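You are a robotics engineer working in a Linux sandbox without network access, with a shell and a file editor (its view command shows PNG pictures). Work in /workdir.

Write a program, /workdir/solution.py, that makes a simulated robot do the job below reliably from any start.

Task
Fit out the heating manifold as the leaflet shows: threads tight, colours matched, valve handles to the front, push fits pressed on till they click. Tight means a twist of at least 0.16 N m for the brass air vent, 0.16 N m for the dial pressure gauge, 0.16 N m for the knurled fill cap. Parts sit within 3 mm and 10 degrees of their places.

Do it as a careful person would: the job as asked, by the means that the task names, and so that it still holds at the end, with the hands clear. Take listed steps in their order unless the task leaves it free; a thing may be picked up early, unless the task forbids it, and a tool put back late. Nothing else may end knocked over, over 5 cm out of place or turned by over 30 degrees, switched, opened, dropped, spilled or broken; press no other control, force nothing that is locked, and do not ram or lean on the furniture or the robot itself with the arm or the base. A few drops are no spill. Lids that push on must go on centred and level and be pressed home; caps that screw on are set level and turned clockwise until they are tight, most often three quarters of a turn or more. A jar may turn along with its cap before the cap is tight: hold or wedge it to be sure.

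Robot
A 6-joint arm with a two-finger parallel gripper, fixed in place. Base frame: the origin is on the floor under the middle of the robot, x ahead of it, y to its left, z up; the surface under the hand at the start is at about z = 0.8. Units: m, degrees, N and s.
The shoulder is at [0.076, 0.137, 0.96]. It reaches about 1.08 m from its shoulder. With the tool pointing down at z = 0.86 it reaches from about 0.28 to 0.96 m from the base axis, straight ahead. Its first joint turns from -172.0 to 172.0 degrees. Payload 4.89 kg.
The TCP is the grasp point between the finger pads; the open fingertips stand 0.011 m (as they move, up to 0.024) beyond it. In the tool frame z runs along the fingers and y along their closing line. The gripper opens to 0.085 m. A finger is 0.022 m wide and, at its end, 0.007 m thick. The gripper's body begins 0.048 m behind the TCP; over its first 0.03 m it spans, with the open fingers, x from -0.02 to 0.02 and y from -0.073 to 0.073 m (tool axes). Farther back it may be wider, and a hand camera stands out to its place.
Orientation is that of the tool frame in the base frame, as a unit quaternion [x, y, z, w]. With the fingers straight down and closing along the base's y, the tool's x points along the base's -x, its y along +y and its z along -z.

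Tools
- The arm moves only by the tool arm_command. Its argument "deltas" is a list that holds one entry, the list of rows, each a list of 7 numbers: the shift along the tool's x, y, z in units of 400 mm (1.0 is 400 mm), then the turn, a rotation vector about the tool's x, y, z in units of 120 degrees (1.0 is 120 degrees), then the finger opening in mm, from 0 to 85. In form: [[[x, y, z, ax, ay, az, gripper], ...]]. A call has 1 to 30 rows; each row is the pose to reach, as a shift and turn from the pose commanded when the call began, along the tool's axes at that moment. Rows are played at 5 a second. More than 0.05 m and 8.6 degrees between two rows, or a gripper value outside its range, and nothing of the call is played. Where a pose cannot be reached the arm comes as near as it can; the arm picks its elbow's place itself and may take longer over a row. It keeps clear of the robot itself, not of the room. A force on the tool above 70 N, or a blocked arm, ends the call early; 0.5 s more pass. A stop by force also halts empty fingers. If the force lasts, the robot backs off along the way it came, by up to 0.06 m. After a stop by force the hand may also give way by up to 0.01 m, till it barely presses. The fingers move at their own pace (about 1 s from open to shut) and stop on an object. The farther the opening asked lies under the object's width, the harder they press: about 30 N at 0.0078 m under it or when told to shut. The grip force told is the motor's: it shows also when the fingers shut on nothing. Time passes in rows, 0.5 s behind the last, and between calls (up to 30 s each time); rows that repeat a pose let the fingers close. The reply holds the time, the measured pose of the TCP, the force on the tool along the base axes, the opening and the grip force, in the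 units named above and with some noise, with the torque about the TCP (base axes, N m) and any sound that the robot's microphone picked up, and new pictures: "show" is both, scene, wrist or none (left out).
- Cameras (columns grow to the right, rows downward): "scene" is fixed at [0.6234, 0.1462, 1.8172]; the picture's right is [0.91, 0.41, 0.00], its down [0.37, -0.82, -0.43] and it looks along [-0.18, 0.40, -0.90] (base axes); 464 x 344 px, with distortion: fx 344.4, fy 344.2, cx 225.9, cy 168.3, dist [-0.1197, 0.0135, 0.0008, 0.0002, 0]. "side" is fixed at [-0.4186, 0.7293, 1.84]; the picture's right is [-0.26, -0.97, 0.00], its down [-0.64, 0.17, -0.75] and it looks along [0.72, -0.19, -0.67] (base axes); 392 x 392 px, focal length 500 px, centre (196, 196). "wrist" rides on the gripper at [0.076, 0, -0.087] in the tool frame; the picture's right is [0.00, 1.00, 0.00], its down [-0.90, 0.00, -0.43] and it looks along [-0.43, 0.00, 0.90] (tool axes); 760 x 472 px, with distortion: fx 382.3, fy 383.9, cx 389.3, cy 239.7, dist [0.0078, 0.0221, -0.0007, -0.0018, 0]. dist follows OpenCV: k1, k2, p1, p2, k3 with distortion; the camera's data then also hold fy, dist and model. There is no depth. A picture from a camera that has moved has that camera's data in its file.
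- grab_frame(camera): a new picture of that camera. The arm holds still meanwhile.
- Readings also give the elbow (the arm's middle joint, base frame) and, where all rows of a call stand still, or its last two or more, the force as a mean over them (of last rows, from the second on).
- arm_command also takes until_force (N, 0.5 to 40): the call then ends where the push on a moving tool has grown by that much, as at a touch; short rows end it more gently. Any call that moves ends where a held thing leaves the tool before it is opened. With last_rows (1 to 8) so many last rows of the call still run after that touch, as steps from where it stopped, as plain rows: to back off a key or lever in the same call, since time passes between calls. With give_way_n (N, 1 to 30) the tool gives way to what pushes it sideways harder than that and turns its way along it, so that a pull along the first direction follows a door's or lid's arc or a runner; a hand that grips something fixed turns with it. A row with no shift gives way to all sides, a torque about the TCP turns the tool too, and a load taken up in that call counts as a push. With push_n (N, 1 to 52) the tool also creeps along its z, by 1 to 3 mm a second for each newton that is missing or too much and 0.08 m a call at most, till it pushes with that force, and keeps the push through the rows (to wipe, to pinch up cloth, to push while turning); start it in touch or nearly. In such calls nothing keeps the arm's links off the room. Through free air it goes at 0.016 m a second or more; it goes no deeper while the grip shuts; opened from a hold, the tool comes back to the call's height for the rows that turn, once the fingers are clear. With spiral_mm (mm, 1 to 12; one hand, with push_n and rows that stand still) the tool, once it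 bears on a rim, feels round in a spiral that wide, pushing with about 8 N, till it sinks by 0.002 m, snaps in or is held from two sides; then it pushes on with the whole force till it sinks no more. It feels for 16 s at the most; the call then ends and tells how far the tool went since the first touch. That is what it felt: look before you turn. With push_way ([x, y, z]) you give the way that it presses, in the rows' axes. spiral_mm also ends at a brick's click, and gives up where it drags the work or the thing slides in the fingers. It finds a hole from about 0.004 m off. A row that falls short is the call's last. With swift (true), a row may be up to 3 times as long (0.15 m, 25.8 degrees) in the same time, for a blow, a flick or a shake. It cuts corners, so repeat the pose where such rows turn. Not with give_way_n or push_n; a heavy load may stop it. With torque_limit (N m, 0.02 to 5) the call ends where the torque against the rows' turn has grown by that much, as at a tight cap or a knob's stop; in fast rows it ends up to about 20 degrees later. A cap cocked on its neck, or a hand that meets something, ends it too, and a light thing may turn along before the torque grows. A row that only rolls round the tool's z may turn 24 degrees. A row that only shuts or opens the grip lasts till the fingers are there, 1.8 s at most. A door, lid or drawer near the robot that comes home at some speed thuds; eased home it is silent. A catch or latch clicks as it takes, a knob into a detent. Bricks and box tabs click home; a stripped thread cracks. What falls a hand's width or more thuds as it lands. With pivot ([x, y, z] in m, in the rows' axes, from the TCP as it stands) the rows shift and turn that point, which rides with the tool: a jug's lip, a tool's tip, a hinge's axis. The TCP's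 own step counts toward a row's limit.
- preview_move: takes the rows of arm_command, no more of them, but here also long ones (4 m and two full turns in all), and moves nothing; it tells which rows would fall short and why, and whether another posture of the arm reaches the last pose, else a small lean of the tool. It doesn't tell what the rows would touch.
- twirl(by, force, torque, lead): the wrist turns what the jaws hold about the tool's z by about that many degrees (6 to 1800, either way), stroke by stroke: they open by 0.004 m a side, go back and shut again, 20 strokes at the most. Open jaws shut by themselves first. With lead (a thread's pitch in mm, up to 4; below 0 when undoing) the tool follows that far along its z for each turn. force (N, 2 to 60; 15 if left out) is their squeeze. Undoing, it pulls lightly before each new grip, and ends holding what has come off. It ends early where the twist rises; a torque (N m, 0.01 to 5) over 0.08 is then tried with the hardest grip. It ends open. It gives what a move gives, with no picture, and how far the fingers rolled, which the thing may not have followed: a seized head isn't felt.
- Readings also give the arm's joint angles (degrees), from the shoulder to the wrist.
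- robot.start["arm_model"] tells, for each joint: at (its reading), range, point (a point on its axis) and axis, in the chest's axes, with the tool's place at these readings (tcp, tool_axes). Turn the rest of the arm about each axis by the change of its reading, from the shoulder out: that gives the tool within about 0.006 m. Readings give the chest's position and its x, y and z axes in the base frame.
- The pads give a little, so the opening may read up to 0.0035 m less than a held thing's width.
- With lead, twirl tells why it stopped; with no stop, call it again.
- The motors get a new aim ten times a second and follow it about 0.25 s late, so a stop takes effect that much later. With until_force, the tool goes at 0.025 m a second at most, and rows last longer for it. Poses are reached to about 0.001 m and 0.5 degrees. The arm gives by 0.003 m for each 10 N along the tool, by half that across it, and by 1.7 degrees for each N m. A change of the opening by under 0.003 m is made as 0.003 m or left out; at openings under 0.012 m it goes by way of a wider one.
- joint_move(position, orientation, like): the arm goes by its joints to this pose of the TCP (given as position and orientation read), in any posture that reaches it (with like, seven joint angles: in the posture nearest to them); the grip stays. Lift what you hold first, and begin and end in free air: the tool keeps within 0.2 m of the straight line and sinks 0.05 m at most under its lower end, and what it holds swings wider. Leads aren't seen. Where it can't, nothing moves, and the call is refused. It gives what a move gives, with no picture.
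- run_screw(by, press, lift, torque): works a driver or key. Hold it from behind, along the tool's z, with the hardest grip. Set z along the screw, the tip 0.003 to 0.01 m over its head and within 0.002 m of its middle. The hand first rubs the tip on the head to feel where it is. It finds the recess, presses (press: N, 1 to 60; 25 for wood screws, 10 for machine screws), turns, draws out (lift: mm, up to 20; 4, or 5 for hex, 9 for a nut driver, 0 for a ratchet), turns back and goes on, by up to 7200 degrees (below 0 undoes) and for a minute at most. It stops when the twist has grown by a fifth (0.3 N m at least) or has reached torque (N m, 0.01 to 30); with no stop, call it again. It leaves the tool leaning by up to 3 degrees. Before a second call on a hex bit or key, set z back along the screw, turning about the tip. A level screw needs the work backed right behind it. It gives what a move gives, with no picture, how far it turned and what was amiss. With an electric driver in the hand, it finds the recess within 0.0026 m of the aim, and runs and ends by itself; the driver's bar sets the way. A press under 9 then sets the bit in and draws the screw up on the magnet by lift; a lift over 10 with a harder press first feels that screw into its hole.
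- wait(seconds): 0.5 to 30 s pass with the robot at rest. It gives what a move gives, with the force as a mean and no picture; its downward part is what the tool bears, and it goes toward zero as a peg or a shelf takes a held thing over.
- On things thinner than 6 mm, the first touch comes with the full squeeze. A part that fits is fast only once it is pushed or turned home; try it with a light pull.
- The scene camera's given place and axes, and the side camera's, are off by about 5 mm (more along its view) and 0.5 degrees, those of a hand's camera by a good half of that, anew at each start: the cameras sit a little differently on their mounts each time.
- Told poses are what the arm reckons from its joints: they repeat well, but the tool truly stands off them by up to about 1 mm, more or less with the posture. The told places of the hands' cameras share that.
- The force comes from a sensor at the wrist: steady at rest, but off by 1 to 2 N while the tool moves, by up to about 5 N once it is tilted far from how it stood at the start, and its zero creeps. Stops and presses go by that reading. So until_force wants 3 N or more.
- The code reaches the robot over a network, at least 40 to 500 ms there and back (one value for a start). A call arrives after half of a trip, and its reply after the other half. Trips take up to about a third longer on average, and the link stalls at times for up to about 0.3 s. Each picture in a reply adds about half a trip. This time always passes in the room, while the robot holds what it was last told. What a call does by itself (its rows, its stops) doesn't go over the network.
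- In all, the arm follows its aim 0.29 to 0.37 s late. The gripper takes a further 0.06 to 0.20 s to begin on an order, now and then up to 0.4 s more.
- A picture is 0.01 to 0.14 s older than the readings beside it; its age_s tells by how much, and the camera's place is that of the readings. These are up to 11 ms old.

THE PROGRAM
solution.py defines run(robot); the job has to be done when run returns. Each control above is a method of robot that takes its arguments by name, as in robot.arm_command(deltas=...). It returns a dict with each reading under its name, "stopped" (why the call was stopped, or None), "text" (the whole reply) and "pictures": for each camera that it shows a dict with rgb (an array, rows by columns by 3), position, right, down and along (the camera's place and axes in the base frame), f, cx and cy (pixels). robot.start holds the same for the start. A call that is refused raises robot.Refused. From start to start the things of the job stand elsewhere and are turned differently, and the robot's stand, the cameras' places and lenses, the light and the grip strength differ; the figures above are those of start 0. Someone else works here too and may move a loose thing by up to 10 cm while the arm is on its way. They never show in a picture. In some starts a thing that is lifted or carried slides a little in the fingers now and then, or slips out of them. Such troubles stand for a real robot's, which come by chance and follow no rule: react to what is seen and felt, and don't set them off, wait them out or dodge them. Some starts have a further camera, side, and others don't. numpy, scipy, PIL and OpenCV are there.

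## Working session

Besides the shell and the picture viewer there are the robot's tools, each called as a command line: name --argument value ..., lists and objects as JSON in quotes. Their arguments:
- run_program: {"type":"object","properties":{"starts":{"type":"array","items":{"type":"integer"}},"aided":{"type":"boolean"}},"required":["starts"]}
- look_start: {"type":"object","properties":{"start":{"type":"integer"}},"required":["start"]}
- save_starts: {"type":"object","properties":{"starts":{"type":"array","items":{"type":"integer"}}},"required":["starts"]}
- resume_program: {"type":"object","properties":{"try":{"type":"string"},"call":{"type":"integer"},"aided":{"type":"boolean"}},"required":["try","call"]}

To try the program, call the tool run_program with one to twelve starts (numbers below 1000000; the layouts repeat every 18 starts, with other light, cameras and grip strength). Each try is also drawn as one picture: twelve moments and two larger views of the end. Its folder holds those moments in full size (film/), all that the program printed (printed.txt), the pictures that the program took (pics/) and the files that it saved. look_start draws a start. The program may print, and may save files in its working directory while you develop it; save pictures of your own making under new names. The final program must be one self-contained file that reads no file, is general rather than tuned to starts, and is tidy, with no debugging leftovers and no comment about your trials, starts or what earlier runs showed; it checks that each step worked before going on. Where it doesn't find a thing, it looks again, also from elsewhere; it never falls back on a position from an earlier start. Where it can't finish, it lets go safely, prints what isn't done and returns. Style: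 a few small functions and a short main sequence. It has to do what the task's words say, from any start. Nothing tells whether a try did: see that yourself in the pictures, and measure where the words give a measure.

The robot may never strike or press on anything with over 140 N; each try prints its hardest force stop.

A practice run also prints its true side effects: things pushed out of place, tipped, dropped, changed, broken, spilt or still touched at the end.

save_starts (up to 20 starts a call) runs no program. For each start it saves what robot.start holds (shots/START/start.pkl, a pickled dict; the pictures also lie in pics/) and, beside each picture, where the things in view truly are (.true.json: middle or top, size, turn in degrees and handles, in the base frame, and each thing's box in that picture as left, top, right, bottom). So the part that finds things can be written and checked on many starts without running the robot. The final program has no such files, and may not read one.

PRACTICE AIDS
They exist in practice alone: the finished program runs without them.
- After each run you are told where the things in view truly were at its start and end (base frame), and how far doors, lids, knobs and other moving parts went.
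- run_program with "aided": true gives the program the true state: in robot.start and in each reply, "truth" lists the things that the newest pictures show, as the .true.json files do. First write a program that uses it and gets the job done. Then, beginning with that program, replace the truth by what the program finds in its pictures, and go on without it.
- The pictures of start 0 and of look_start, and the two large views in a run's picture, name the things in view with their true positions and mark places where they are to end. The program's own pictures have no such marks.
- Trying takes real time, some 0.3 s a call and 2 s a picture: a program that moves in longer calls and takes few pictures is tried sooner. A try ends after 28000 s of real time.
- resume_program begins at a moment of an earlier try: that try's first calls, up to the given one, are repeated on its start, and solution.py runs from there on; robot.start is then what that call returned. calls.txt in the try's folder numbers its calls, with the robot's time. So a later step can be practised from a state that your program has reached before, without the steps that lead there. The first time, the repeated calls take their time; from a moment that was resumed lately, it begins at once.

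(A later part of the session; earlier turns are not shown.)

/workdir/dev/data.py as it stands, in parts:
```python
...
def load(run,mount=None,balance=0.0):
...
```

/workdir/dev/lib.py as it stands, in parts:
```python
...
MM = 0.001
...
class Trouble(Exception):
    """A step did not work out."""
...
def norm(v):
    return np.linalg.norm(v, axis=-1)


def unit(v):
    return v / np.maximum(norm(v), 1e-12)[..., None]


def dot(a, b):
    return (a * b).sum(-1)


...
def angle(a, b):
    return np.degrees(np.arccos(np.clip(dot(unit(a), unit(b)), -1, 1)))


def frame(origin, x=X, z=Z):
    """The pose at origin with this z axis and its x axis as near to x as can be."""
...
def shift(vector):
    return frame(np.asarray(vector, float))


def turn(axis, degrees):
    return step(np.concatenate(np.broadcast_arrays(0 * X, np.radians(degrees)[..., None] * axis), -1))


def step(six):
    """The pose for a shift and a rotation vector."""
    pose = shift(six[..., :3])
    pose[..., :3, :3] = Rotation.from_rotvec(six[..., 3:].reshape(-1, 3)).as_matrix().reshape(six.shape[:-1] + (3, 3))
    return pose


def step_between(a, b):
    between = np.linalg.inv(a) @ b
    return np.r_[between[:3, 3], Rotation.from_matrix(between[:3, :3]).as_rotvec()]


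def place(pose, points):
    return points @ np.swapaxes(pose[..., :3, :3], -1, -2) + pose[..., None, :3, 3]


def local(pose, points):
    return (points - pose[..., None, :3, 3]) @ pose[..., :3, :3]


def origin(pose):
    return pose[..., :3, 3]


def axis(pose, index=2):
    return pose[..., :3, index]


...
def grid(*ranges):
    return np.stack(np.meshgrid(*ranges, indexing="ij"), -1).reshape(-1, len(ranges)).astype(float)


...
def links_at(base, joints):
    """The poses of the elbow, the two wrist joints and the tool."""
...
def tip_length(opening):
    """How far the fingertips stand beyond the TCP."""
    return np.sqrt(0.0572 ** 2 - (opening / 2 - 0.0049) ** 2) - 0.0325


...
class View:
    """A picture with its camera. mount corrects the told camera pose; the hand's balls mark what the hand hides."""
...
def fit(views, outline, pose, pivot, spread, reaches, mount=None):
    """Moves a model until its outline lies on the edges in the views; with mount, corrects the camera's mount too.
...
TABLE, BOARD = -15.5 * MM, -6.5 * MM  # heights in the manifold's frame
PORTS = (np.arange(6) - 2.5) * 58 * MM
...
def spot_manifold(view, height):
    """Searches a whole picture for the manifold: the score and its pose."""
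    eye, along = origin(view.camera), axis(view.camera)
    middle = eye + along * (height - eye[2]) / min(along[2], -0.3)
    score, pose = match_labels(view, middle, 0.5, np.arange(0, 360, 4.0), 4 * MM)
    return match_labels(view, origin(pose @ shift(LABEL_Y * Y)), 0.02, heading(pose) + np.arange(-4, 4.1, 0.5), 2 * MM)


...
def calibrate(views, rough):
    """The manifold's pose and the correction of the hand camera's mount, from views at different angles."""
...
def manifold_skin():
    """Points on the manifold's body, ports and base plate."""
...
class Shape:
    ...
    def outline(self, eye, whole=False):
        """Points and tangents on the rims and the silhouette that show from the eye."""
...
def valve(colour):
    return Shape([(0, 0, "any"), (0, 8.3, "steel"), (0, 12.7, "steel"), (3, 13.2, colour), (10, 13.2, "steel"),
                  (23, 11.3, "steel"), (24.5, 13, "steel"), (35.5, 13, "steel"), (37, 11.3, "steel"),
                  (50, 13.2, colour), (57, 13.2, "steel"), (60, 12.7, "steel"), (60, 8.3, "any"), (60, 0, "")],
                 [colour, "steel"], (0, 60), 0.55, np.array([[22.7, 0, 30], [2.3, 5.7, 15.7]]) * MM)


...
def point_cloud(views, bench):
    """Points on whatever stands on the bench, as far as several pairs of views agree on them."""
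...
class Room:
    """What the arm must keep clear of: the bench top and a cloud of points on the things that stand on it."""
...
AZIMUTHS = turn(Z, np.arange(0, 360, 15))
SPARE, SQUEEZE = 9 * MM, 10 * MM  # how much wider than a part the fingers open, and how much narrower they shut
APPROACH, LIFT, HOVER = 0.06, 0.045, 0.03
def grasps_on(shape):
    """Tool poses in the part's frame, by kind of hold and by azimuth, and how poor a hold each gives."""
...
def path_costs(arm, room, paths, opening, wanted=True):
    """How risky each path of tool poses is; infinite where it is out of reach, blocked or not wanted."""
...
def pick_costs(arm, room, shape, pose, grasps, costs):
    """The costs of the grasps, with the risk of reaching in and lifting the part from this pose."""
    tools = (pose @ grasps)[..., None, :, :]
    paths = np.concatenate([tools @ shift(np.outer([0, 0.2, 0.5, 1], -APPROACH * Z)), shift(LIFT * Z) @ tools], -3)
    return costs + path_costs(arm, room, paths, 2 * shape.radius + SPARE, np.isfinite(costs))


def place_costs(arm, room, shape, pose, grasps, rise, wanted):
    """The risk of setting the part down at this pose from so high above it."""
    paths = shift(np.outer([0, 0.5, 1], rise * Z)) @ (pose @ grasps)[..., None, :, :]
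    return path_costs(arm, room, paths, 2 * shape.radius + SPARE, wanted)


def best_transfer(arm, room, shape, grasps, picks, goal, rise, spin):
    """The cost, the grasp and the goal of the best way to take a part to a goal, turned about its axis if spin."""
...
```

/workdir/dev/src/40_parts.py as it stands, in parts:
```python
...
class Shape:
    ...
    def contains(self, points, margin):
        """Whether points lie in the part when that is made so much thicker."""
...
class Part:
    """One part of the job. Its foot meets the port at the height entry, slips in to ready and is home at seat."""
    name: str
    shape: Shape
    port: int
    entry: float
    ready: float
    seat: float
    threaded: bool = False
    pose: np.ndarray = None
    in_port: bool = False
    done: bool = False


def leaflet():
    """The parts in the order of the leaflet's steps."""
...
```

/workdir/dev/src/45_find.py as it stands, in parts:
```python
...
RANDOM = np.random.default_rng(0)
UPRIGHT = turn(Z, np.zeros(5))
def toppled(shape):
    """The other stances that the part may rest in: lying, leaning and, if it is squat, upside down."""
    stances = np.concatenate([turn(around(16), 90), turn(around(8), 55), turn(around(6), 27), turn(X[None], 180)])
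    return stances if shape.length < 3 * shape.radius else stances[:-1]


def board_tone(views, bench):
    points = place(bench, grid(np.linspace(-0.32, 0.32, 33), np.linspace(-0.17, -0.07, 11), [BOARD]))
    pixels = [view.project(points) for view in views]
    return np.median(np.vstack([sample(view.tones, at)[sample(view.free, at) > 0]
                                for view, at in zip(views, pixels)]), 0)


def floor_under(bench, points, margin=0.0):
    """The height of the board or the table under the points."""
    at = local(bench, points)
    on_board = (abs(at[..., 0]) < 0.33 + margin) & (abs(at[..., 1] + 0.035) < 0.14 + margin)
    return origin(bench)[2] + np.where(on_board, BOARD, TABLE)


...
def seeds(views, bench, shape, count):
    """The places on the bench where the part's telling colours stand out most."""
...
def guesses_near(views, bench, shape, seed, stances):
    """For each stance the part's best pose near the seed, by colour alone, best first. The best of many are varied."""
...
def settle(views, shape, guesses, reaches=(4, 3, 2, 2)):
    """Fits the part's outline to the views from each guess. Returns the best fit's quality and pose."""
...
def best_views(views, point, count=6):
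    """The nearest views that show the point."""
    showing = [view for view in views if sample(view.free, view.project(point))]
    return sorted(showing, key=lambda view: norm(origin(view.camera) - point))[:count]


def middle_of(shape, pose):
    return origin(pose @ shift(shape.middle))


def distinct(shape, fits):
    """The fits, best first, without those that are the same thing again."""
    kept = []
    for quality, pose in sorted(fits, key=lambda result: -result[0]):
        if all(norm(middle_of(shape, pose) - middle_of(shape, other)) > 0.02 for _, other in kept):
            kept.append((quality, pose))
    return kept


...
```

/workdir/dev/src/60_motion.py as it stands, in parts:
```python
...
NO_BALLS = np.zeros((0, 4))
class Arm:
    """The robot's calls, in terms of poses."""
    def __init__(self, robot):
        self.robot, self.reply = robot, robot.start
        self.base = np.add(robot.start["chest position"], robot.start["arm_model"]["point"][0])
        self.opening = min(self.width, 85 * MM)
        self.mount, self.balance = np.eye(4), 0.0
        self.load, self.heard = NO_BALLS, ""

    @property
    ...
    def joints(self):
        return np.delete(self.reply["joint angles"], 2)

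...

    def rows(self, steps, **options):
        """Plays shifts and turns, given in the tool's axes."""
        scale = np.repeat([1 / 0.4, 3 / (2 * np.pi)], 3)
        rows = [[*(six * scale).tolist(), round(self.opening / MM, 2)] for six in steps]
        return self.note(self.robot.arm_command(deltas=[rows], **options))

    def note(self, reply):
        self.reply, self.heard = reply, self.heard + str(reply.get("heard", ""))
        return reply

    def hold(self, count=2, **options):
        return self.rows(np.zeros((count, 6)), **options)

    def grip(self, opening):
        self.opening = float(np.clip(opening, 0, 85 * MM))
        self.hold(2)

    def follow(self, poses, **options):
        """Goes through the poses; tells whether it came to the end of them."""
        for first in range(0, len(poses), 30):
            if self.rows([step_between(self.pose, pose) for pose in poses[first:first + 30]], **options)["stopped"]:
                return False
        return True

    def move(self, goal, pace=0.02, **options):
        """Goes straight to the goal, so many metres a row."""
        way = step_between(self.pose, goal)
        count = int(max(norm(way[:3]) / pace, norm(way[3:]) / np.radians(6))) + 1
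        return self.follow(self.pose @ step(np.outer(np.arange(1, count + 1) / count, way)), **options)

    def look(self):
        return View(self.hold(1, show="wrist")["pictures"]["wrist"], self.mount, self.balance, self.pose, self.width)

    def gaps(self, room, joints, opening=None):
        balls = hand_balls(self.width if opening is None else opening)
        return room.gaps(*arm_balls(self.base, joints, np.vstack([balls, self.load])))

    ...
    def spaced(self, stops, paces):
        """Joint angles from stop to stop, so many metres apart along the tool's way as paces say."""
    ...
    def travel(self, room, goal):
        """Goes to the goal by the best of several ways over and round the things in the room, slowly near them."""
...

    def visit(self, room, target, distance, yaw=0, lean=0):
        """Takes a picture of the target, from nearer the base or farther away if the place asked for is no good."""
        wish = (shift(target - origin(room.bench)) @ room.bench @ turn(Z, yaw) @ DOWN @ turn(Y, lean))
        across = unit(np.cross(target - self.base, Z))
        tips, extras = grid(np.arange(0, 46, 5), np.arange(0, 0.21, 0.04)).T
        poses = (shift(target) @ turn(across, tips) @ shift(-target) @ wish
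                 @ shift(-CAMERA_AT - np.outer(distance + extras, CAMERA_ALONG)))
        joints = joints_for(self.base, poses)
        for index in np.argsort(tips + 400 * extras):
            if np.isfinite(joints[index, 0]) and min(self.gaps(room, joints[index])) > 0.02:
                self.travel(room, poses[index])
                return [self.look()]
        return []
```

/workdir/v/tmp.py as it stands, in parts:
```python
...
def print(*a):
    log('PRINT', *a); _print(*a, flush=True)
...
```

```bash
cd /workdir; sed -n 40,75p runs/009_start1/log.txt | cut -c1-200; echo; grep -n "PRINT\|survey" runs/009_start8/log.txt | cut -c1-160; grep -n "PRINT\|survey" runs/009_start7/log.txt | cut -c1-160; ls runs/009_start8; cat runs/009_start8/printed.txt | tail -5
```

```text
 285.5 PRINT    verify air vent 0.78 [-0.8  2.6  0.3  2.3  0.2 -0. ]
 285.5 #77 inspect pressure gauge cpu 132
 295.6       settle 2 4 0.80
 295.6       settle 2 1 0.82
 295.6       mid [ 61.4 -91.   18.2] axis [-0.0, -0.0, 1.0] | off truth [0.6 0.5 2.2] tilt 0/0 yaw 53.0
 295.6 #82 plan pressure gauge cpu 133
 295.6       lean 0 tip at [ 0.   0.  25.6] to_port True tool axis at goal [-0.0, 0.0, -1.0]
 295.6 #82 pick pressure gauge cpu 136
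 302.0       settle 1 1 1.28
 302.0       settle 3 1 0.82
 307.9     #87 {'until_force': 4} tcp [ 61.6 -91.3  45.5] roll -29 {'force': [-0.2, -0.2, 0.0], 'gripper_width': 0.0525, 'grasp_force': 0.1}
 312.7 PRINT pressure gauge: the fingers did not get hold of it
 312.7 #90 survey  cpu 136
 360.1       pressure gauge mid [456.3  16.7   3.2] axis [-0.33, -0.57, 0.75] | off truth [470.4 100.7  -7.7] tilt 41/57 yaw 47.0
 360.1       fill cap mid [  71.7 -242.6   -8.1] axis [-0.0, 0.01, 1.0] | off truth [ 1.9  0.3 -1. ] tilt 1/0 yaw 101.0
 360.1       red valve mid [-262.5    2.6   21.9] axis [-0.0, 0.0, 1.0] | off truth [ 0.5  2.  -2.1] tilt 0/0 yaw -45.0
 360.1       blue valve mid [-262.    70.2   24.4] axis [0.01, -0.01, 1.0] | off truth [-0.2 -0.4  0.4] tilt 1/0 yaw -45.0
 360.1       yellow valve mid [-263.4  -66.2   23.6] axis [0.03, -0.04, 1.0] | off truth [-0.3  3.2 -0.6] tilt 3/0 yaw -45.0
 360.1       red tail mid [254.4  56.   36.4] axis [0.01, 0.04, 1.0] | off truth [-0.4  3.7 -2.5] tilt 3/0 yaw -45.0
 360.1       blue tail mid [254.9 -56.3  39.4] axis [0.02, 0.03, 1.0] | off truth [1.5 1.  0.5] tilt 2/0 yaw -45.0
 360.1       yellow tail mid [-292.5  255.7    8.8] axis [-0.49, 0.75, -0.44] | off truth [-547.3  203.5  -30.1] tilt 116/0 yaw -45.0
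 360.1       cap on the red tail mid [ 216.3 -170.1    7.4] axis [0.05, -0.05, 1.0] | off truth [1.1 0.9 0.4] tilt 4/0 yaw 100.0
 360.1       cap on the blue tail mid [ 238.3 -235.    -2.1] axis [-0.09, 0.26, 0.96] | off truth [ 1.5 -1.  -0. ] tilt 16/0 yaw 46.0
 360.1       cap on the yellow tail mid [  69.5 -301.4   -2.4] axis [0.01, 0.01, 1.0] | off truth [ 1.5 -0.5 -0.4] tilt 1/0 yaw -150.0
 360.1 #123 inspect pressure gauge cpu 254
 406.0       settle 2 4 0.58
 406.0       settle 2 6 0.68
 406.0       settle 2 1 0.64
 406.0       mid [430.4  -9.1   5.6] axis [0.16, -0.1, 0.98] | off truth [444.4  74.8  -5.3] tilt 11/57 yaw 47.0
 406.0 #128 plan pressure gauge cpu 255
 406.0       lean 0 tip at [ 0.   0.  29.6] to_port True tool axis at goal [-0.0, 0.0, -1.0]
 406.0 #128 pick pressure gauge cpu 257
 416.1       settle 1 1 0.48
 416.1       settle 3 1 0.58
 421.9     #133 {'until_force': 4} tcp [435.5 -12.4  37.2] roll 65 {'force': [-1.2, 1.1, 0.5], 'gripper_width': 0.0525, 'grasp_force': 0.3}
 426.9 PRINT pressure gauge: the fingers did not get hold of it

2:  31.8 #14 survey  cpu 7
40: 282.0 PRINT    verify air vent 0.96 [ 1.1  0.3 -0.2 -0.1 -0.7  0. ]
65: 446.2 PRINT    verify pressure gauge 1.04 [ 0.5  0.4  1.1  0.5 -0.2 -0. ]
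90: 590.5 PRINT    verify fill cap 1.02 [ 0.7  0.6  0.2  1.6 -0.3  0. ]
114: 648.0 PRINT    verify red valve 0.78 [ 0.5  0.1  0.6 -0.2 -0.4 -0.9]
139: 714.5 PRINT    verify blue valve 0.89 [-0.7  0.3  1.1 -0.   1.1  0.1]
165: 785.6 PRINT    verify yellow valve 0.78 [-0.4  0.2  1.1 -0.3  0.5 -4.1]
189: 865.9 PRINT    verify red tail 0.96 [ 0.1  1.6  1.3  1.  -0.3  0. ]
199: 886.7 PRINT blue tail: it has moved
200: 886.7 #254 survey  cpu 119
229:1027.0 PRINT    verify blue tail 0.96 [ 1.1  0.9  1.2  0.2 -1.1  0. ]
237:1049.4 PRINT yellow tail: it is not where it was seen
238:1049.4 #323 survey  cpu 172
266:1208.6 PRINT    verify yellow tail 0.87 [-1.1  0.4  1.   0.1  0.1  0. ]
289:1266.9 PRINT    verify cap on the red tail 1.02 [ 0.1  1.3  1.3  1.1 -0.4  0. ]
298:1284.5 PRINT cap on the blue tail: it has moved
299:1284.5 #418 survey  cpu 213
324:1411.3 PRINT    verify cap on the blue tail 1.07 [-0.   1.   0.9  0.5 -0.  -0. ]
348:1466.6 PRINT    verify cap on the yellow tail 1.06 [-0.1  0.6  1.  -0.4  0.2 -0. ]
349:1466.6 PRINT not done: []
2:  33.4 #14 survey  cpu 7
20: 124.6 PRINT Traceback (most recent call last):
calls.txt
film
film.png
log.txt
meta.pkl
pics
printed.txt
solution.py
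survey287.pkl
survey356.pkl
survey451.pkl
survey47.pkl
   verify cap on the red tail 1.02 [ 0.1  1.3  1.3  1.1 -0.4  0. ]
cap on the blue tail: it has moved
   verify cap on the blue tail 1.07 [-0.   1.   0.9  0.5 -0.  -0. ]
   verify cap on the yellow tail 1.06 [-0.1  0.6  1.  -0.4  0.2 -0. ]
not done: []
```

```bash
cd /workdir/dev; cat > t7.py <<'E'
# when did things move without being touched? from the truth in meta.pkl
import pickle,sys,numpy as np
for run in sys.argv[1:]:
    M=pickle.load(open(f'/workdir/runs/{run}/meta.pkl','rb')); last={}
    print(run)
    for i,m in enumerate(M):
        for t in m['truth'] or []:
            if 'centre' not in t: continue
            k=t['name']; c=np.array(t['centre'])
            L=last.setdefault(k,[])
            if not any(np.linalg.norm(c-x)<0.008 for x in L):
                if L: print('  ',i,'t=%.0f'%m['time'],m['tag'],'|',m['part'],'|',k,c,'tilt',t.get('tilt'),'tcp',np.round(m['tool'][:3,3],3))
                L.append(c)
E
python t7.py 009_start1 009_start7 009_start8 | grep -v "check_hold\|verify" | cut -c1-200
```

```text
009_start1
   0 t=10 find_manifold | None | white push fit cap [0.561 0.254 0.822] tilt 0 tcp [0.474 0.462 1.056]
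   0 t=10 find_manifold | None | white push fit cap [0.532 0.194 0.813] tilt 0 tcp [0.474 0.462 1.056]
   32 t=319 survey | pressure gauge | dial pressure gauge [0.459 0.477 0.826] tilt 57 tcp [0.168 0.687 1.162]
009_start7
   0 t=10 find_manifold | None | white push fit cap [0.585 0.227 0.822] tilt 0 tcp [0.473 0.394 1.056]
   0 t=10 find_manifold | None | white push fit cap [0.606 0.131 0.822] tilt 0 tcp [0.473 0.394 1.056]
009_start8
   0 t=9 find_manifold | None | white push fit cap [0.503 0.353 0.822] tilt 0 tcp [0.362 0.503 1.056]
   0 t=9 find_manifold | None | white push fit cap [0.551 0.282 0.822] tilt 0 tcp [0.362 0.503 1.056]
```

```bash
cd /workdir; cat dev/b1.log; ps aux | grep bench1 | head -3; sed -n 150,300p runs/009_start8/log.txt | grep "#.*{" | cut -c1-420 | head -24
```

```text
 735.3     #201 {'until_force': 4} tcp [-262.2  -68.2   64.8] roll -49 {'force': [0.2, -0.1, -0.5], 'gripper_width': 0.0356, 'grasp_force': 0.1}
 757.2     #204 {'until_force': 8} tcp [ 27.8  -0.8 177. ] roll -76 {'force': [-0.2, -0.1, -1.7], 'gripper_width': 0.026, 'grasp_force': 32.0}
 762.0     #207 {'until_force': 5} tcp [ 29.1   0.2 141.5] roll -73 {'stopped': "stopped in row 9: the force on the tool changed by as much as was asked; the commanded pose now lies on the row's line, as far along as the tool got", 'force': [0.4, 0.6, -1.1], 'gripper_width': 0.026, 'grasp_force': 32.4}
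 764.6     #208 {'push_n': 8, 'spiral_mm': 4, 'push_way': [0.008275464757262036, 0.0018783324648462777, 0.999963993626872]} tcp [ 28.6   0.9 135.1] roll -72 {'stopped': 'stopped in row 2: it sank and bears again, or is held from two sides; the commanded pose is now the measured one', 'force': [0.4, 0.3, -0.3], 'gripper_width': 0.026, 'grasp_force': 32.6, 'the tool went since the first touch': [0.0003, 0.0003, -0.0059
 774.4     #213 {'until_force': 28} tcp [ 29.    0.3 141.2] roll -77 {'stopped': "stopped in row 16: the force on the tool changed by as much as was asked; the commanded pose now lies on the row's line, as far along as the tool got", 'heard': 'snap', 'force': [0.4, 0.0, 2.2], 'gripper_width': 0.0, 'grasp_force': 27.1}
 812.4     #229 {'until_force': 4} tcp [249.9  55.9  74.2] roll 80 {'force': [0.0, 0.4, -0.2], 'gripper_width': 0.024, 'grasp_force': 0.1}
 825.6     #235 {'until_force': 5} tcp [-86.1  -4.2 195.9] roll 8 {'stopped': "stopped in row 7: the force on the tool changed by as much as was asked; the commanded pose now lies on the row's line, as far along as the tool got", 'force': [0.6, -0.6, -1.4], 'gripper_width': 0.0147, 'grasp_force': 34.3}
 844.4     #236 {'push_n': 8, 'spiral_mm': 4, 'push_way': [0.23129457065229342, -0.002615011525643293, 0.9728802512650218]} tcp [-86.3  -4.7 178.2] roll 8 {'force': [0.3, 0.4, 7.6], 'gripper_width': 0.0143, 'grasp_force': 33.0, 'the tool went since the first touch': [0.0003, -0.0003, -0.0011]}
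 855.0     #241 {'until_force': 28} tcp [-87.    0.4 211.1] roll 8 {'stopped': "stopped in row 14: the force on the tool changed by as much as was asked; the commanded pose now lies on the row's line, as far along as the tool got", 'heard': 'snap', 'force': [0.4, -0.1, 1.9], 'gripper_width': 0.0, 'grasp_force': 27.2}
 992.6     #297 {'until_force': 4} tcp [255.8 -53.6  88.1] roll 7 {'force': [-0.1, -0.4, -0.3], 'gripper_width': 0.0235, 'grasp_force': 0.2}
1006.4     #303 {'until_force': 5} tcp [-28.3   0.6 193.1] roll 3 {'stopped': "stopped in row 15: the force on the tool changed by as much as was asked; the commanded pose now lies on the row's line, as far along as the tool got", 'force': [0.8, 0.2, -0.3], 'gripper_width': 0.0147, 'grasp_force': 30.6}
1016.4     #308 {'until_force': 28} tcp [-28.7   0.7 211.1] roll 4 {'stopped': "stopped in row 14: the force on the tool changed by as much as was asked; the commanded pose now lies on the row's line, as far along as the tool got", 'heard': 'snap', 'force': [-0.1, -0.5, 2.7], 'gripper_width': 0.0, 'grasp_force': 26.9}
1156.7     #366 {'until_force': 4} tcp [257.    1.6  72.4] roll 88 {'force': [0.5, -0.5, 0.0], 'gripper_width': 0.0244, 'grasp_force': 0.0}
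1169.4     #372 {'until_force': 5} tcp [ 29.9  -0.2 194.7] roll -2 {'stopped': "stopped in row 6: the force on the tool changed by as much as was asked; the commanded pose now lies on the row's line, as far along as the tool got", 'force': [0.2, 0.3, -0.5], 'gripper_width': 0.0147, 'grasp_force': 32.0}
1188.1     #373 {'push_n': 8, 'spiral_mm': 4, 'push_way': [-0.002612775834620079, 0.001078668922549574, 0.9999960049299166]} tcp [ 29.9  -0.1 176.4] roll -1 {'force': [-0.9, 1.1, 7.4], 'gripper_width': 0.0143, 'grasp_force': 31.3, 'the tool went since the first touch': [0.0003, 0.0, -0.001]}
1197.6     #378 {'until_force': 28} tcp [ 28.7   0.6 211.3] roll -2 {'stopped': "stopped in row 14: the force on the tool changed by as much as was asked; the commanded pose now lies on the row's line, as far along as the tool got", 'heard': 'snap', 'force': [0.1, -0.5, 2.1], 'gripper_width': 0.0, 'grasp_force': 26.9}
1232.6     #394 {'until_force': 4} tcp [ 290.2 -105.7   30. ] roll 60 {'force': [-0.1, -0.3, 0.0], 'gripper_width': 0.0337, 'grasp_force': 0.1}
1246.9     #400 {'until_force': 5} tcp [-86.4  -0.4 205.6] roll 8 {'stopped': "stopped in row 14: the force on the tool changed by as much as was asked; the commanded pose now lies on the row's line, as far along as the tool got", 'force': [0.0, 0.4, 0.8], 'gripper_width': 0.0249, 'grasp_force': 34.0}
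1256.0     #405 {'until_force': 28} tcp [-86.9   0.4 217.3] roll 8 {'stopped': "stopped in row 14: the force on the tool changed by as much as was asked; the commanded pose now lies on the row's line, as far along as the tool got", 'heard': 'snap', 'force': [-0.3, -0.3, 2.2], 'gripper_width': 0.0, 'grasp_force': 26.9}
```

```bash
cd /workdir/dev && cp -r src src_v1 && python - <<'E'
import re
def sub(f,a,b):
    s=open(f).read(); assert s.count(a)==1,(f,a,s.count(a)); open(f,'w').write(s.replace(a,b))
f='src/60_motion.py'
sub(f,'''        self.load, self.heard = NO_BALLS, ""
''','''        self.held, self.load, self.heard = None, NO_BALLS, ""
''')
sub(f,'''    def rows(self, steps, **options):''','''    def carry(self, shape, held):
        """Notes the pose of the part in the hand, in the tool's frame; None if the hand is empty."""
        self.held, self.load = held, NO_BALLS
        if held is not None:
            self.load = np.c_[place(held, np.outer(np.linspace(0.2, 0.85, 4), shape.length * Z)), np.full(4, shape.radius)]

    def rows(self, steps, **options):''')
sub(f,'''    def visit(self, room, target, distance, yaw=0, lean=0):''','''    def visit(self, room, target, distance, yaw=0, lean=0, opening=85 * MM):''')
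sub(f,'''min(self.gaps(room, joints[index])) > 0.02:
                self.travel(room, poses[index])
''','''min(self.gaps(room, joints[index], 85 * MM)) > 0.02:
                self.travel(room, poses[index])
                if opening != self.opening:
                    self.grip(opening)
''')
f='src/45_find.py'
sub(f,'''    """The height of the board or the table under the points."""
    at = local(bench, points)
    on_board = (abs(at[..., 0]) < 0.33 + margin) & (abs(at[..., 1] + 0.035) < 0.14 + margin)
    return origin(bench)[2] + np.where(on_board, BOARD, TABLE)
''','''    """The height of the manifold's plate, the board or the table under the points."""
    x, y, _ = np.moveaxis(local(bench, points), -1, 0)
    on_plate = (abs(x) < 0.175 + margin) & (abs(y) < 0.05 + margin)
    on_board = (abs(x) < 0.33 + margin) & (abs(y + 0.035) < 0.14 + margin)
    return origin(bench)[2] + np.where(on_plate, 0, np.where(on_board, BOARD, TABLE))
''')
f='src/40_parts.py'
sub(f,'''    in_port: bool = False
    done: bool = False
''','''    in_port: bool = False
    fast: bool = False
    done: bool = False
''')
E
cat > src/80_job.py <<'E'


# ---------------------------------------------------------------- taking stock

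TABLE_HEIGHT = 0.8
CALIBRATION_ANGLES = [(0, 0), (0, -25), (55, 0), (110, 10), (0, 20), (-55, 0), (-110, 10)]  # yaw, lean
SURVEY_STOPS = np.array([-0.38, -0.29, -0.17, -0.07, 0.06, 0.15, 0.27, 0.37])  # uneven, as the ports repeat evenly
SURVEY_ROWS = [(-0.1, 0, 0.46, 14), (0.03, 0.06, 0.47, -14), (-0.24, 0, 0.36, 10), (0.1, 0, 0.4, 30)]  # y, z, distance, lean


class Bench:
    """What is known of the workplace: the manifold's pose, the parts, and points on everything else."""

    def __init__(self, pose):
        self.pose, self.parts, self.clutter = pose, leaflet(), np.zeros((0, 3))
        self.touched, self.doubted = [], []

    def at(self, x, y, z=0.0):
        return origin(self.pose @ shift([x, y, z]))

    def port(self, part, height):
        """The part's pose over its port with its foot at this height and its handle to the front."""
        return self.pose @ shift([PORTS[part.port], 0, height]) @ turn(Z, -90)

    def placed(self, without=None):
        return [part for part in self.parts if part.pose is not None and part is not without]

    def room(self, without=None):
        skins = [place(part.pose, part.shape.skin) for part in self.placed(without)]
        return Room(self.pose, np.vstack([self.clutter, *self.touched, place(self.pose, manifold_skin()), *skins]))

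    def taken(self, points, margin):
        """Which points lie in one of the parts."""
        return np.any([part.shape.contains(local(part.pose, points), margin) for part in self.placed()]
                      + [np.zeros(len(points), bool)], 0)

    def doubts(self, shape, pose):
        """How often a closer look did not show the part at this place."""
        return sum(norm(middle_of(shape, pose) - spot) < 0.012 for sought, spot in self.doubted if sought is shape)


def find_manifold(arm):
    """Spots the manifold, swinging the arm aside for new pictures if need be, and calibrates the hand camera on it."""
    first = arm.joints
    for swing in (0, 30, -30, 60, -60):
        if swing:
            arm.follow(links_at(arm.base, arm.spaced([arm.joints, first + [swing, 0, 0, 0, 0, 0]], [0.03]))[3])
            arm.hold(show="both")
        score, rough = max((spot_manifold(View(picture), TABLE_HEIGHT - TABLE)
                            for picture in arm.reply["pictures"].values()), key=lambda found: found[0])
        if score > 0.6:
            bench = Bench(rough)
            views = [view for yaw, lean in CALIBRATION_ANGLES
                     for view in arm.visit(bench.room(), bench.at(0, -0.02, 0.03), 0.33, yaw, lean)]
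            bench.pose, arm.mount = calibrate(views, rough)
            arm.balance = board_tone(views, bench.pose)
            return bench
    raise Trouble("the manifold was not found")


def assign(views, bench, part, fits):
    """Gives the part the best of the fits that is good enough and not in another part's place."""
    shape = part.shape
    fits = [(quality - 0.2 * bench.doubts(shape, pose), pose) for quality, pose in fits
            if bench.taken(place(pose, shape.skin), 2 * MM).mean() < 0.3]
    quality, pose = max(fits, key=lambda result: result[0], default=(0, None))
    part.pose = pose if quality > shape.sure - 0.25 else None


def survey(arm, bench, thorough=False):
    """Looks over the whole bench, from a little elsewhere each time, for the loose parts and for all else."""
    room, views, stops = bench.room(), [], SURVEY_STOPS + RANDOM.uniform(-0.02, 0.02)
    for y, z, distance, lean in SURVEY_ROWS[:4 if thorough else 2]:
        views += [view for x in stops for view in arm.visit(room, bench.at(x, y, z), distance, 0, lean, 0)]
        stops = stops[::-1]
    loose = [part for part in bench.parts if not part.in_port]
    for part in loose:
        if part.pose is not None:
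            assign(views, bench, part, [])
    bench.clutter = points
E
echo
```

```text
(no output)
```

```bash
cd /workdir/dev && cat > src/80_job.py <<'E'


# ---------------------------------------------------------------- taking stock

TABLE_HEIGHT = 0.8
CALIBRATION_ANGLES = [(0, 0), (0, -25), (55, 0), (110, 10), (0, 20), (-55, 0), (-110, 10)]  # yaw, lean
SURVEY_STOPS = np.array([-0.38, -0.29, -0.17, -0.07, 0.06, 0.15, 0.27, 0.37])  # uneven, as the ports repeat evenly
SURVEY_ROWS = [(-0.1, 0, 0.46, 14), (0.03, 0.06, 0.47, -14), (-0.22, 0, 0.36, 8), (0.1, 0, 0.4, 28)]  # y, z, range, lean


class Bench:
    """What is known of the workplace: the manifold's pose, the parts, and points on everything else."""

    def __init__(self, pose):
        self.pose, self.parts, self.clutter = pose, leaflet(), np.zeros((0, 3))
        self.touched, self.doubted, self.surveys = [], [], 0

    def at(self, x, y, z=0.0):
        return origin(self.pose @ shift([x, y, z]))

    def port(self, part, height):
        """The part's pose over its port with its foot at this height and its handle to the front."""
        return self.pose @ shift([PORTS[part.port], 0, height]) @ turn(Z, -90)

    def placed(self, without=None):
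        return [part for part in self.parts if part.pose is not None and part is not without]

    def room(self, without=None):
        skins = [place(part.pose, part.shape.skin) for part in self.placed(without)]
        return Room(self.pose, np.vstack([self.clutter, *self.touched, place(self.pose, manifold_skin()), *skins]))

    def in_parts(self, points, margin, without=None):
        inside = np.zeros(len(points), bool)
        for part in self.placed(without):
            inside |= part.shape.contains(local(part.pose, points), margin)
        return inside

    def doubts(self, shape, pose):
        """How often a closer look has not shown such a part at this place."""
        return sum(norm(middle_of(shape, pose) - spot) < 0.012 for sought, spot in self.doubted if sought is shape)

    def ranked(self, shape, fits):
        """The fits that are neither another part nor the same thing again, best first; doubted ones count less."""
        kept = []
        for quality, pose in sorted(((quality - 0.2 * self.doubts(shape, pose), pose) for quality, pose in fits),
                                    key=lambda result: -result[0]):
            if (self.in_parts(place(pose, shape.skin), 2 * MM).mean() < 0.3
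                    and all(norm(middle_of(shape, pose) - middle_of(shape, other)) > 0.02 for _, other in kept)):
                kept.append((quality, pose))
        return kept


def find_manifold(arm):
    """Spots the manifold, swinging the arm aside for new pictures if need be, and calibrates the hand camera on it."""
    first = arm.joints
    for swing in (0, 30, -30, 60, -60):
        if swing:
            arm.follow(links_at(arm.base, arm.spaced([arm.joints, first + [swing, 0, 0, 0, 0, 0]], [0.03]))[3])
            arm.hold(show="both")
        score, rough = max((spot_manifold(View(picture), TABLE_HEIGHT - TABLE)
                            for picture in arm.reply["pictures"].values()), key=lambda found: found[0])
        if score > 0.6:
            bench = Bench(rough)
            views = [view for yaw, lean in CALIBRATION_ANGLES
                     for view in arm.visit(bench.room(), bench.at(0, -0.02, 0.03), 0.33, yaw, lean)]
            bench.pose, arm.mount = calibrate(views, rough)
            arm.balance = board_tone(views, bench.pose)
            return bench
    raise Trouble("the manifold was not found")


def search(views, bench, shape, count, hints):
    """The poses of parts of this shape, best first: sought where hinted, upright and toppled, until enough are sure."""
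    def too_few():
        return sum(quality > shape.sure + 0.1 for quality, _ in bench.ranked(shape, fits)) < count

    hinted = [(best_views(views, middle_of(shape, pose)), pose) for pose in hints]
    fits = [settle(near, shape, [pose]) for near, pose in hinted if len(near) > 1]
    if too_few():
        spots = [(best_views(views, seed), seed) for seed in seeds(views, bench.pose, shape, 12)]
        spots = [(near, seed) for near, seed in spots if len(near) > 1]
        fits += [settle(near, shape, guesses_near(near, bench.pose, shape, seed, UPRIGHT)[1]) for near, seed in spots]
    if too_few():
        rest = [(*guesses_near(near, bench.pose, shape, seed, toppled(shape)), near) for near, seed in spots]
        fits += [settle(near, shape, guesses) for _, guesses, near in sorted(rest, key=lambda one: -one[0])[:7]]
    return [pose for quality, pose in bench.ranked(shape, fits) if quality > shape.sure - 0.25]


def survey(arm, bench):
    """Looks over the bench, from elsewhere and more widely each time, for the loose parts and for all else."""
    room, views, stops = bench.room(), [], SURVEY_STOPS + RANDOM.uniform(-0.02, 0.02)
    for y, z, distance, lean in SURVEY_ROWS[:2 + bench.surveys]:
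        views += [view for x in stops for view in arm.visit(room, bench.at(x, y, z), distance, 0, lean, opening=0)]
        stops = stops[::-1]
    loose = {part: part.pose for part in bench.parts if not part.in_port}
    for part in loose:
        part.pose = None
    for shape in dict.fromkeys(part.shape for part in loose):
        alike = [part for part in loose if part.shape is shape]
        hints = [loose[part] for part in alike if loose[part] is not None]
        for part, pose in zip(alike, search(views, bench, shape, len(alike), hints)):
            part.pose = pose
    points = point_cloud(views, bench.pose)
    x, y, _ = local(bench.pose, points).T
    bench.clutter = points[((abs(x) > 0.175) | (abs(y) > 0.035)) & ~bench.in_parts(points, 0.008)]
    bench.surveys += 1


def straightened(shape, pose):
    """The pose, set quite upright if it nearly is."""
    top = pose @ shift(shape.hold[1] * Z)
    return frame(origin(top), axis(top, 0)) @ shift(-shape.hold[1] * Z) if angle(axis(pose), Z) < 4 else pose


def inspect(arm, bench, part):
    """Measures a loose part from near by. Returns the views."""
    if part.pose is None:
        raise Trouble("it was not found")
    shape, middle, views = part.shape, middle_of(part.shape, part.pose), []
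    needed = shape.sure - 0.1 * min(bench.doubts(shape, part.pose), 1)
    for yaw in (-50, 50, 0, -110, 110):
        views += best_views(arm.visit(bench.room(), middle, 0.2, yaw), middle)
        if len(views) < 2:
            continue
        stances = np.array([shift(-origin(part.pose)) @ part.pose] * 3)
        quality, pose = settle(views, shape, [part.pose, *guesses_near(views, bench.pose, shape, middle, stances)[1]])
        if quality < shape.sure + 0.15:
            quality, pose = settle(views, shape, [pose, *guesses_near(views, bench.pose, shape, middle, toppled(shape))[1]])
        quality, pose = settle(views, shape, [pose])
        if quality > needed and bench.in_parts(place(pose, shape.skin), 2 * MM, part).mean() < 0.3:
            part.pose = straightened(shape, pose)
            return views
        if quality < shape.sure - 0.25:
            break
    bench.doubted.append((shape, middle))
    part.pose = None
    raise Trouble("it is not where it was seen")


# ---------------------------------------------------------------- carrying a part

def rests(arm, bench, part):
    """Poses for the part on a free spot of the board's front strip: turned about, upright or, if upside down, lying.

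    With each comes whether it may be turned about its own axis, and a cost if it would stand on a narrow foot.
    """
    shape, yaws = part.shape, turn(Z, np.arange(0, 360, 45))
    spots = place(bench.pose, grid(np.arange(-0.28, 0.29, 0.01), np.arange(-0.135, -0.105, 0.01), [BOARD]))
    gaps = bench.room(part).fine.query(spots + 0.02 * Z)[0]
    spot = spots[np.argmax(np.minimum(gaps, 0.075) - 0.1 * abs(norm(spots - arm.base) - 0.55))]
    stances = [(yaw @ shift(-middle_of(shape, part.pose)) @ part.pose, False) for yaw in yaws] + [(np.eye(4), True)]
    if axis(part.pose)[2] < -0.5:
        stances += [(yaw @ turn(X, 90) @ shift(-shape.middle), True) for yaw in yaws]
    narrow = shape.profile[:3, 1].max() < 0.01
    return [(shift(spot - place(stance, shape.skin)[:, 2].min() * Z) @ stance, spin, 30 * narrow * (axis(stance)[2] > 0.9))
            for stance, spin in stances]


def plan(arm, bench, part):
    """How to take the part and where to: over its port, or else to a free spot from where that can be done.

    Returns the grasp, the goal and whether the goal is the port.
    """
    shape, room = part.shape, bench.room(part)
    grasps, costs = grasps_on(shape)

    def to_port(picks):
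        return best_transfer(arm, room, shape, grasps, picks, bench.port(part, part.ready),
                             part.entry - part.ready + HOVER, shape.handle is None)

    picks = pick_costs(arm, room, shape, part.pose, grasps, costs)
    direct, grasp, goal = to_port(picks)
    options = [(direct, grasp, goal, True)]
    for rest, spin, unsteady in rests(arm, bench, part) if direct > 9 else []:
        first, grasp, goal = best_transfer(arm, room, shape, grasps, picks, rest, HOVER, spin)
        if np.isfinite(first):
            second = min(to_port(pick_costs(arm, room, shape, goal, grasps, costs))[0], 40)
            if second < direct - 2:
                options.append((first + unsteady + second / 2 + 1, grasp, goal, False))
    cost, *choice = min(options, key=lambda option: option[0])
    if not np.isfinite(cost):
        part.pose = None
        raise Trouble("there is no way to take it")
    return choice


def pick(arm, bench, part, views, grasp):
    """Takes the part after a last look at it."""
    shape, width, middle = part.shape, 2 * part.shape.radius, middle_of(part.shape, part.pose)
    arm.grip(width + SPARE)
    arm.travel(bench.room(), part.pose @ grasp @ shift(-APPROACH * Z))
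    view = arm.look()
    quality, pose = settle([view], shape, [part.pose])
    aside = norm(np.cross(middle_of(shape, pose) - middle, unit(middle - origin(view.camera))))
    if quality < shape.sure - 0.3 or aside > 0.004:
        raise Trouble("it has moved")
    part.pose = straightened(shape, settle(views + [view], shape, [part.pose], (2, 2))[1])
    tool = part.pose @ grasp
    arm.move(tool, 0.004, until_force=4)
    if norm(origin(arm.pose) - origin(tool)) > 0.003:
        tips = grid([-0.008, 0, 0.008], np.array([-1, 1]) * (arm.width / 2 + 0.004), [tip_length(arm.width) + MM])
        bench.touched.append(place(arm.pose, tips))
        arm.move(tool @ shift(-APPROACH * Z))
        raise Trouble("the fingers met something on their way in")
    arm.grip(width - SQUEEZE)
    if abs(arm.width + 1.5 * MM - width) > 0.004:
        arm.grip(width + SPARE)
        arm.move(tool @ shift(-APPROACH * Z))
        raise Trouble("the fingers did not get hold of it")
    arm.carry(shape, np.linalg.inv(grasp @ step(step_between(tool, arm.pose) * [1, 0, 1, 0, 1, 0])))
    arm.move(shift(LIFT * Z) @ tool, 0.008)
    check_grip(arm, part)


def gripping(arm, part):
    return arm.held is not None and arm.width > 2 * part.shape.radius - 0.006


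def check_grip(arm, part):
    if not gripping(arm, part):
        raise Trouble("it slipped out of the fingers")


def check_hold(arm, part):
    """Looks at the part in the hand, where it may have slid."""
    shape, view = part.shape, arm.look()
    check_grip(arm, part)
    pose, tips = arm.pose @ arm.held, origin(arm.pose @ shift(0.015 * Z))
    gripped = origin(pose) + axis(pose) * np.clip(dot(tips - origin(pose), axis(pose)), *shape.hold)
    pivot, fits = frame(gripped, np.cross(axis(arm.pose, 1), axis(pose)), axis(pose)), []
    spread = [0.001, 0.0005, 0.002, 0.01, 0.04, 0 if shape.handle is None else 0.02]
    for slide in np.arange(0, 0.013, 0.002):
        fitted, _, support = fit([view], lambda eye: shape.outline(eye, whole=True), shift(-slide * Z) @ pose, pivot,
                                 spread, [5, 3, 2, 2])
        fits.append((support - 5 * slide, fitted))
    arm.carry(shape, np.linalg.inv(arm.pose) @ max(fits, key=lambda result: result[0])[1])


def let_go(arm, part):
    part.pose = arm.pose @ arm.held
    arm.carry(part.shape, None)
    arm.grip(2 * part.shape.radius + SPARE)
    arm.move(shift(HOVER * Z) @ arm.pose, 0.01)


def lay_down(arm, bench, part, goal):
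    arm.travel(bench.room(part), shift(HOVER * Z) @ goal @ np.linalg.inv(arm.held))
    check_hold(arm, part)
    arm.move(shift(-0.004 * Z) @ goal @ np.linalg.inv(arm.held), 0.002, until_force=4)
    let_go(arm, part)


def set_in(arm, bench, part, goal):
    """Lowers the part into its port; pushes lightly if it binds, and feels for the way in if it stays on the rim."""
    def tool_at(height):
        return shift((height - part.ready) * Z) @ goal @ np.linalg.inv(arm.held)

    def left():
        check_grip(arm, part)
        return (origin(arm.pose @ arm.held) - origin(goal))[2]

    half, arm.heard = (part.entry - part.ready) / 2, ""
    arm.travel(bench.room(part), tool_at(part.entry + HOVER))
    for _ in range(3):
        check_hold(arm, part)
        arm.move(tool_at(part.entry + 0.006), 0.01)
        arm.move(tool_at(part.ready - 0.004), 0.002, until_force=5)
        down = (-Z @ arm.pose[:3, :3]).tolist()
        if left() > 1.5 * MM:
            arm.hold(5, push_n=8, push_way=down)
        if left() > half:
            arm.hold(push_n=8, push_way=down, spiral_mm=4)
        if left() < half or "snap" in arm.heard:
            part.in_port = True
            return let_go(arm, part)
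        arm.move(tool_at(part.entry + HOVER), 0.01)
    raise Trouble("it does not go into its port")


def free_hand(arm, bench, part):
    """After trouble: puts down a part that is still in the hand, or notes that it fell, maybe into its port."""
    arm.hold(5)
    if gripping(arm, part):
        room, grasp = bench.room(part), np.linalg.inv(arm.held)[None]
        goal = min(rests(arm, bench, part),
                   key=lambda rest: rest[2] + place_costs(arm, room, part.shape, rest[0], grasp, HOVER, True)[0])[0]
        try:
            lay_down(arm, bench, part, goal)
        except Trouble:
            if gripping(arm, part):
                arm.move(shift(-0.4 * Z) @ arm.pose, 0.005, until_force=4)
    if arm.held is not None:
        let_go(arm, part)
        port = bench.port(part, part.ready)
        part.pose = port if norm((origin(part.pose) - origin(port))[:2]) < 0.01 else None


# ---------------------------------------------------------------- fastening

TWIST = 0.22  # N m; 0.16 counts as tight
PITCH = 1.3  # mm


def screw_tight(arm, bench, part):
    """Turns the part from above until the twist has risen; undoes it if that comes too soon for a thread run home."""
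    shape, room, rolled = part.shape, bench.room(part), 0
    top = bench.port(part, part.ready + max(shape.hold[0] + 0.005, shape.hold[1] - 0.016))
    tools = top @ AZIMUTHS @ frame(tip_length(2 * shape.radius) * Z, X, -Z)
    strokes = tools[:, None] @ turn(Z, np.arange(0, 121, 30))
    tool = tools[np.argmin(path_costs(arm, room, strokes, 2 * shape.radius + 0.014))]
    arm.travel(bench.room(), shift(HOVER * Z) @ tool)
    arm.grip(2 * shape.radius + SPARE)
    arm.move(tool, 0.004, until_force=4)
    while norm(origin(arm.pose) - origin(tool)) < 0.012 and rolled < 2500 and not part.fast:
        reply = arm.twirl(by=720, force=15, torque=TWIST, lead=PITCH)
        rolled += reply["fingers rolled"]
        part.fast = "twist" in str(reply["stopped"]) and rolled > 500
        if reply["stopped"] and not part.fast:
            arm.twirl(by=-rolled - 360, force=30, lead=-PITCH)
            arm.grip(2 * shape.radius + SPARE)
            break
    arm.move(shift(HOVER * Z) @ arm.pose, 0.01)
    if not part.fast:
        raise Trouble("its thread did not run home")


def press_home(arm, bench, part):
    """Presses on the part's top with shut fingers until it clicks."""
    top = bench.port(part, part.ready + part.shape.length)
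    tools = top @ AZIMUTHS @ frame(0 * X, X, -Z) @ turn(X, np.array([[0], [-8], [8]])) @ shift(-tip_length(0) * Z)
    costs = path_costs(arm, bench.room(part), shift(np.outer([0, 0.02], Z)) @ tools[..., None, :, :], 0)
    costs += np.array([[0], [1], [1]]) + angle(axis(tools, 0), axis(arm.pose, 0)) / 200
    tool = tools[np.unravel_index(np.argmin(costs), costs.shape)]
    arm.travel(bench.room(), shift(0.025 * Z) @ tool)
    arm.grip(0)
    for force in (28, 38):
        arm.move(shift(-0.03 * Z) @ tool, 0.003, until_force=force)
        arm.move(shift(0.02 * Z) @ tool, 0.01)
        part.fast = "snap" in arm.heard
        if part.fast:
            return
    raise Trouble("it did not click")


def turn_to_front(arm, bench, valve):
    """Pinches the valve's handle between fingers that are centred on where it belongs."""
    tools = (bench.port(valve, valve.seat) @ shift([0.027, 0, 0.026]) @ turn(Y, np.array([[20], [35], [50]]))
             @ frame(0 * X, np.array([X, -X]), -Z) @ shift(-tip_length(0.011) * Z))
    costs = path_costs(arm, bench.room(valve), tools[..., None, :, :] @ shift(np.outer([0, -0.02, -0.05], Z)), 0.03)
    tool = tools[np.unravel_index(np.argmin(costs), costs.shape)]
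    arm.grip(0.03)
    arm.travel(bench.room(), tool @ shift(-0.05 * Z))
    if arm.move(tool, 0.004, until_force=4):
        arm.grip(0.007)
        arm.grip(0.03)
    arm.move(tool @ shift(-0.05 * Z), 0.01)


def verify(arm, bench, part):
    """Looks whether the part sits in its place, and measures the manifold anew as it shifts a little in its cradle."""
    shape, yaw = part.shape, RANDOM.uniform(25, 45)
    part.pose, part.done = bench.port(part, part.seat), False
    views = [view for side in (1, -1) for view in arm.visit(bench.room(), middle_of(shape, part.pose), 0.24, side * yaw, -15)]
    if not views:
        raise Trouble("it could not be looked at")
    bench.pose = fit(views, manifold_outline, bench.pose, bench.pose, [MM, MM, 0.2 * MM, 0, 0, 0.003], [3, 2, 2])[0]
    quality, pose = settle(views, shape, [bench.port(part, part.seat), bench.port(part, part.ready)], (6, 4, 3, 2, 2))
    error = step_between(bench.port(part, part.seat) @ shift(shape.middle), pose @ shift(shape.middle))
    if quality < shape.sure - 0.35 or norm(error[:3]) > 3.5 * MM or norm(error[3:5]) > np.radians(8):
        raise Trouble("it is not seen in its place")
    if abs(error[5]) > np.radians(4.5):
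        turn_to_front(arm, bench, part)
        raise Trouble("its handle was askew")
    part.done = True


# ---------------------------------------------------------------- the job

GOES = 9


def fetch(arm, bench, part):
    """Brings the part into its port, or to a spot from where that can be done."""
    if part.pose is None:
        survey(arm, bench)
    views = inspect(arm, bench, part)
    grasp, goal, to_port = plan(arm, bench, part)
    pick(arm, bench, part, views, grasp)
    (set_in if to_port else lay_down)(arm, bench, part, goal)


def fasten(arm, bench, part):
    """Screws or presses the part home. If that fails, it counts as loose again."""
    try:
        (screw_tight if part.threaded else press_home)(arm, bench, part)
    finally:
        part.in_port = part.fast


def install(arm, bench, part):
    """Takes the part from wherever it is to being seen fast in its place, in several goes if need be."""
    for _ in range(GOES):
        try:
            if not part.in_port:
                fetch(arm, bench, part)
            if part.in_port and not part.fast:
                fasten(arm, bench, part)
            if part.fast:
                return verify(arm, bench, part)
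        except (Trouble, arm.robot.Refused) as trouble:
            print(f"{part.name}: {trouble}")
            free_hand(arm, bench, part)


def run(robot):
    arm = Arm(robot)
    try:
        bench = find_manifold(arm)
    except (Trouble, robot.Refused) as trouble:
        return print(f"Nothing is done: {trouble}")
    for index, part in enumerate(bench.parts):
        below = [other for other in bench.parts[:index] if other.port == part.port]
        if all(other.fast for other in below):
            install(arm, bench, part)
            if below:
                install(arm, bench, below[0])  # the valve may have turned under the part
    arm.move(shift(0.05 * Z) @ arm.pose)
    left = [part.name for part in bench.parts if not part.done]
    print("Not done: " + ", ".join(left) if left else "The manifold is fitted out.")
E
python - <<'E'
def sub(f,a,b):
    s=open(f).read(); assert s.count(a)==1,(f,a,s.count(a)); open(f,'w').write(s.replace(a,b))
f='/workdir/dev/src/60_motion.py'
sub(f,'''    def grip(self, opening):
        self.opening = float(np.clip(opening, 0, 85 * MM))
        self.hold(2)
''','''    def grip(self, opening):
        if opening != self.opening:
            self.opening = opening
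            self.hold(2)

    def twirl(self, **options):
        self.note(self.robot.twirl(**options))
        self.opening = min(self.width, 85 * MM)
        return self.reply
''')
sub(f,'''                if opening != self.opening:
                    self.grip(opening)
''','''                self.grip(opening)
''')
sub(f,'''round(self.opening / MM, 2)''','''round(float(self.opening) / MM, 2)''')
f='/workdir/dev/src/45_find.py'
s=open(f).read(); open(f,'w').write(s[:s.index('\n\ndef distinct')])
E
tail -5 src/45_find.py; cat b1.log; ps aux | grep bench1 | head -3 | cut -c1-100
```

```text
    return sorted(showing, key=lambda view: norm(origin(view.camera) - point))[:count]


def middle_of(shape, pose):
    return origin(pose @ shift(shape.middle))
```

```bash
cd /workdir; sed -n 98,104p runs/009_start8/calls.txt | cut -c1-150; cat > solution.py <<'E'
import numpy as np
from scipy.spatial.transform import Rotation as R
def run(robot):
    def rows(r,g,**o): return robot.arm_command(deltas=[[[x[0]/.4,x[1]/.4,x[2]/.4,0,0,x[3]/120,g] for x in r]],**o)
    def yaw(name):
        t=[t for t in rows([[0,0,0,0]],G[0],show='scene').get('truth',[]) if name in t['name']]
        return [(x['yaw'],x['centre'][2]) for x in t]
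    G=[64]
    def test(name,w,top):
        print(name,'before',yaw(name)); G[0]=w-10
        r=rows([[0,0,0,0]]*4,G[0]); j0=r['joint angles'][-1]; out=[]
        for k in range(22):
            r=rows([[0,0,0,1.5]]*5,G[0]); out.append((round(r['joint angles'][-1]-j0,1),round(r['wrist_torque'][2],2)))
            if r.get('heard'): print('heard',r['heard'])
            if k%4==3: out.append(yaw(name)[0][0])
        print(out); G[0]=w+16; rows([[0,0,0,0]]*2,G[0]); print('after',yaw(name))
    r=rows([[0,0,0,0]]*3,64); print(r['wrist_torque'],r['position'])
    test('gauge',43.6,0)
E
```

```text
98 325.3 s arm_command
99 371.7 s twirl
100 434.4 s twirl
101 435.9 s arm_command
102 437.5 s arm_command
103 441.1 s arm_command
104 442.1 s arm_command
```

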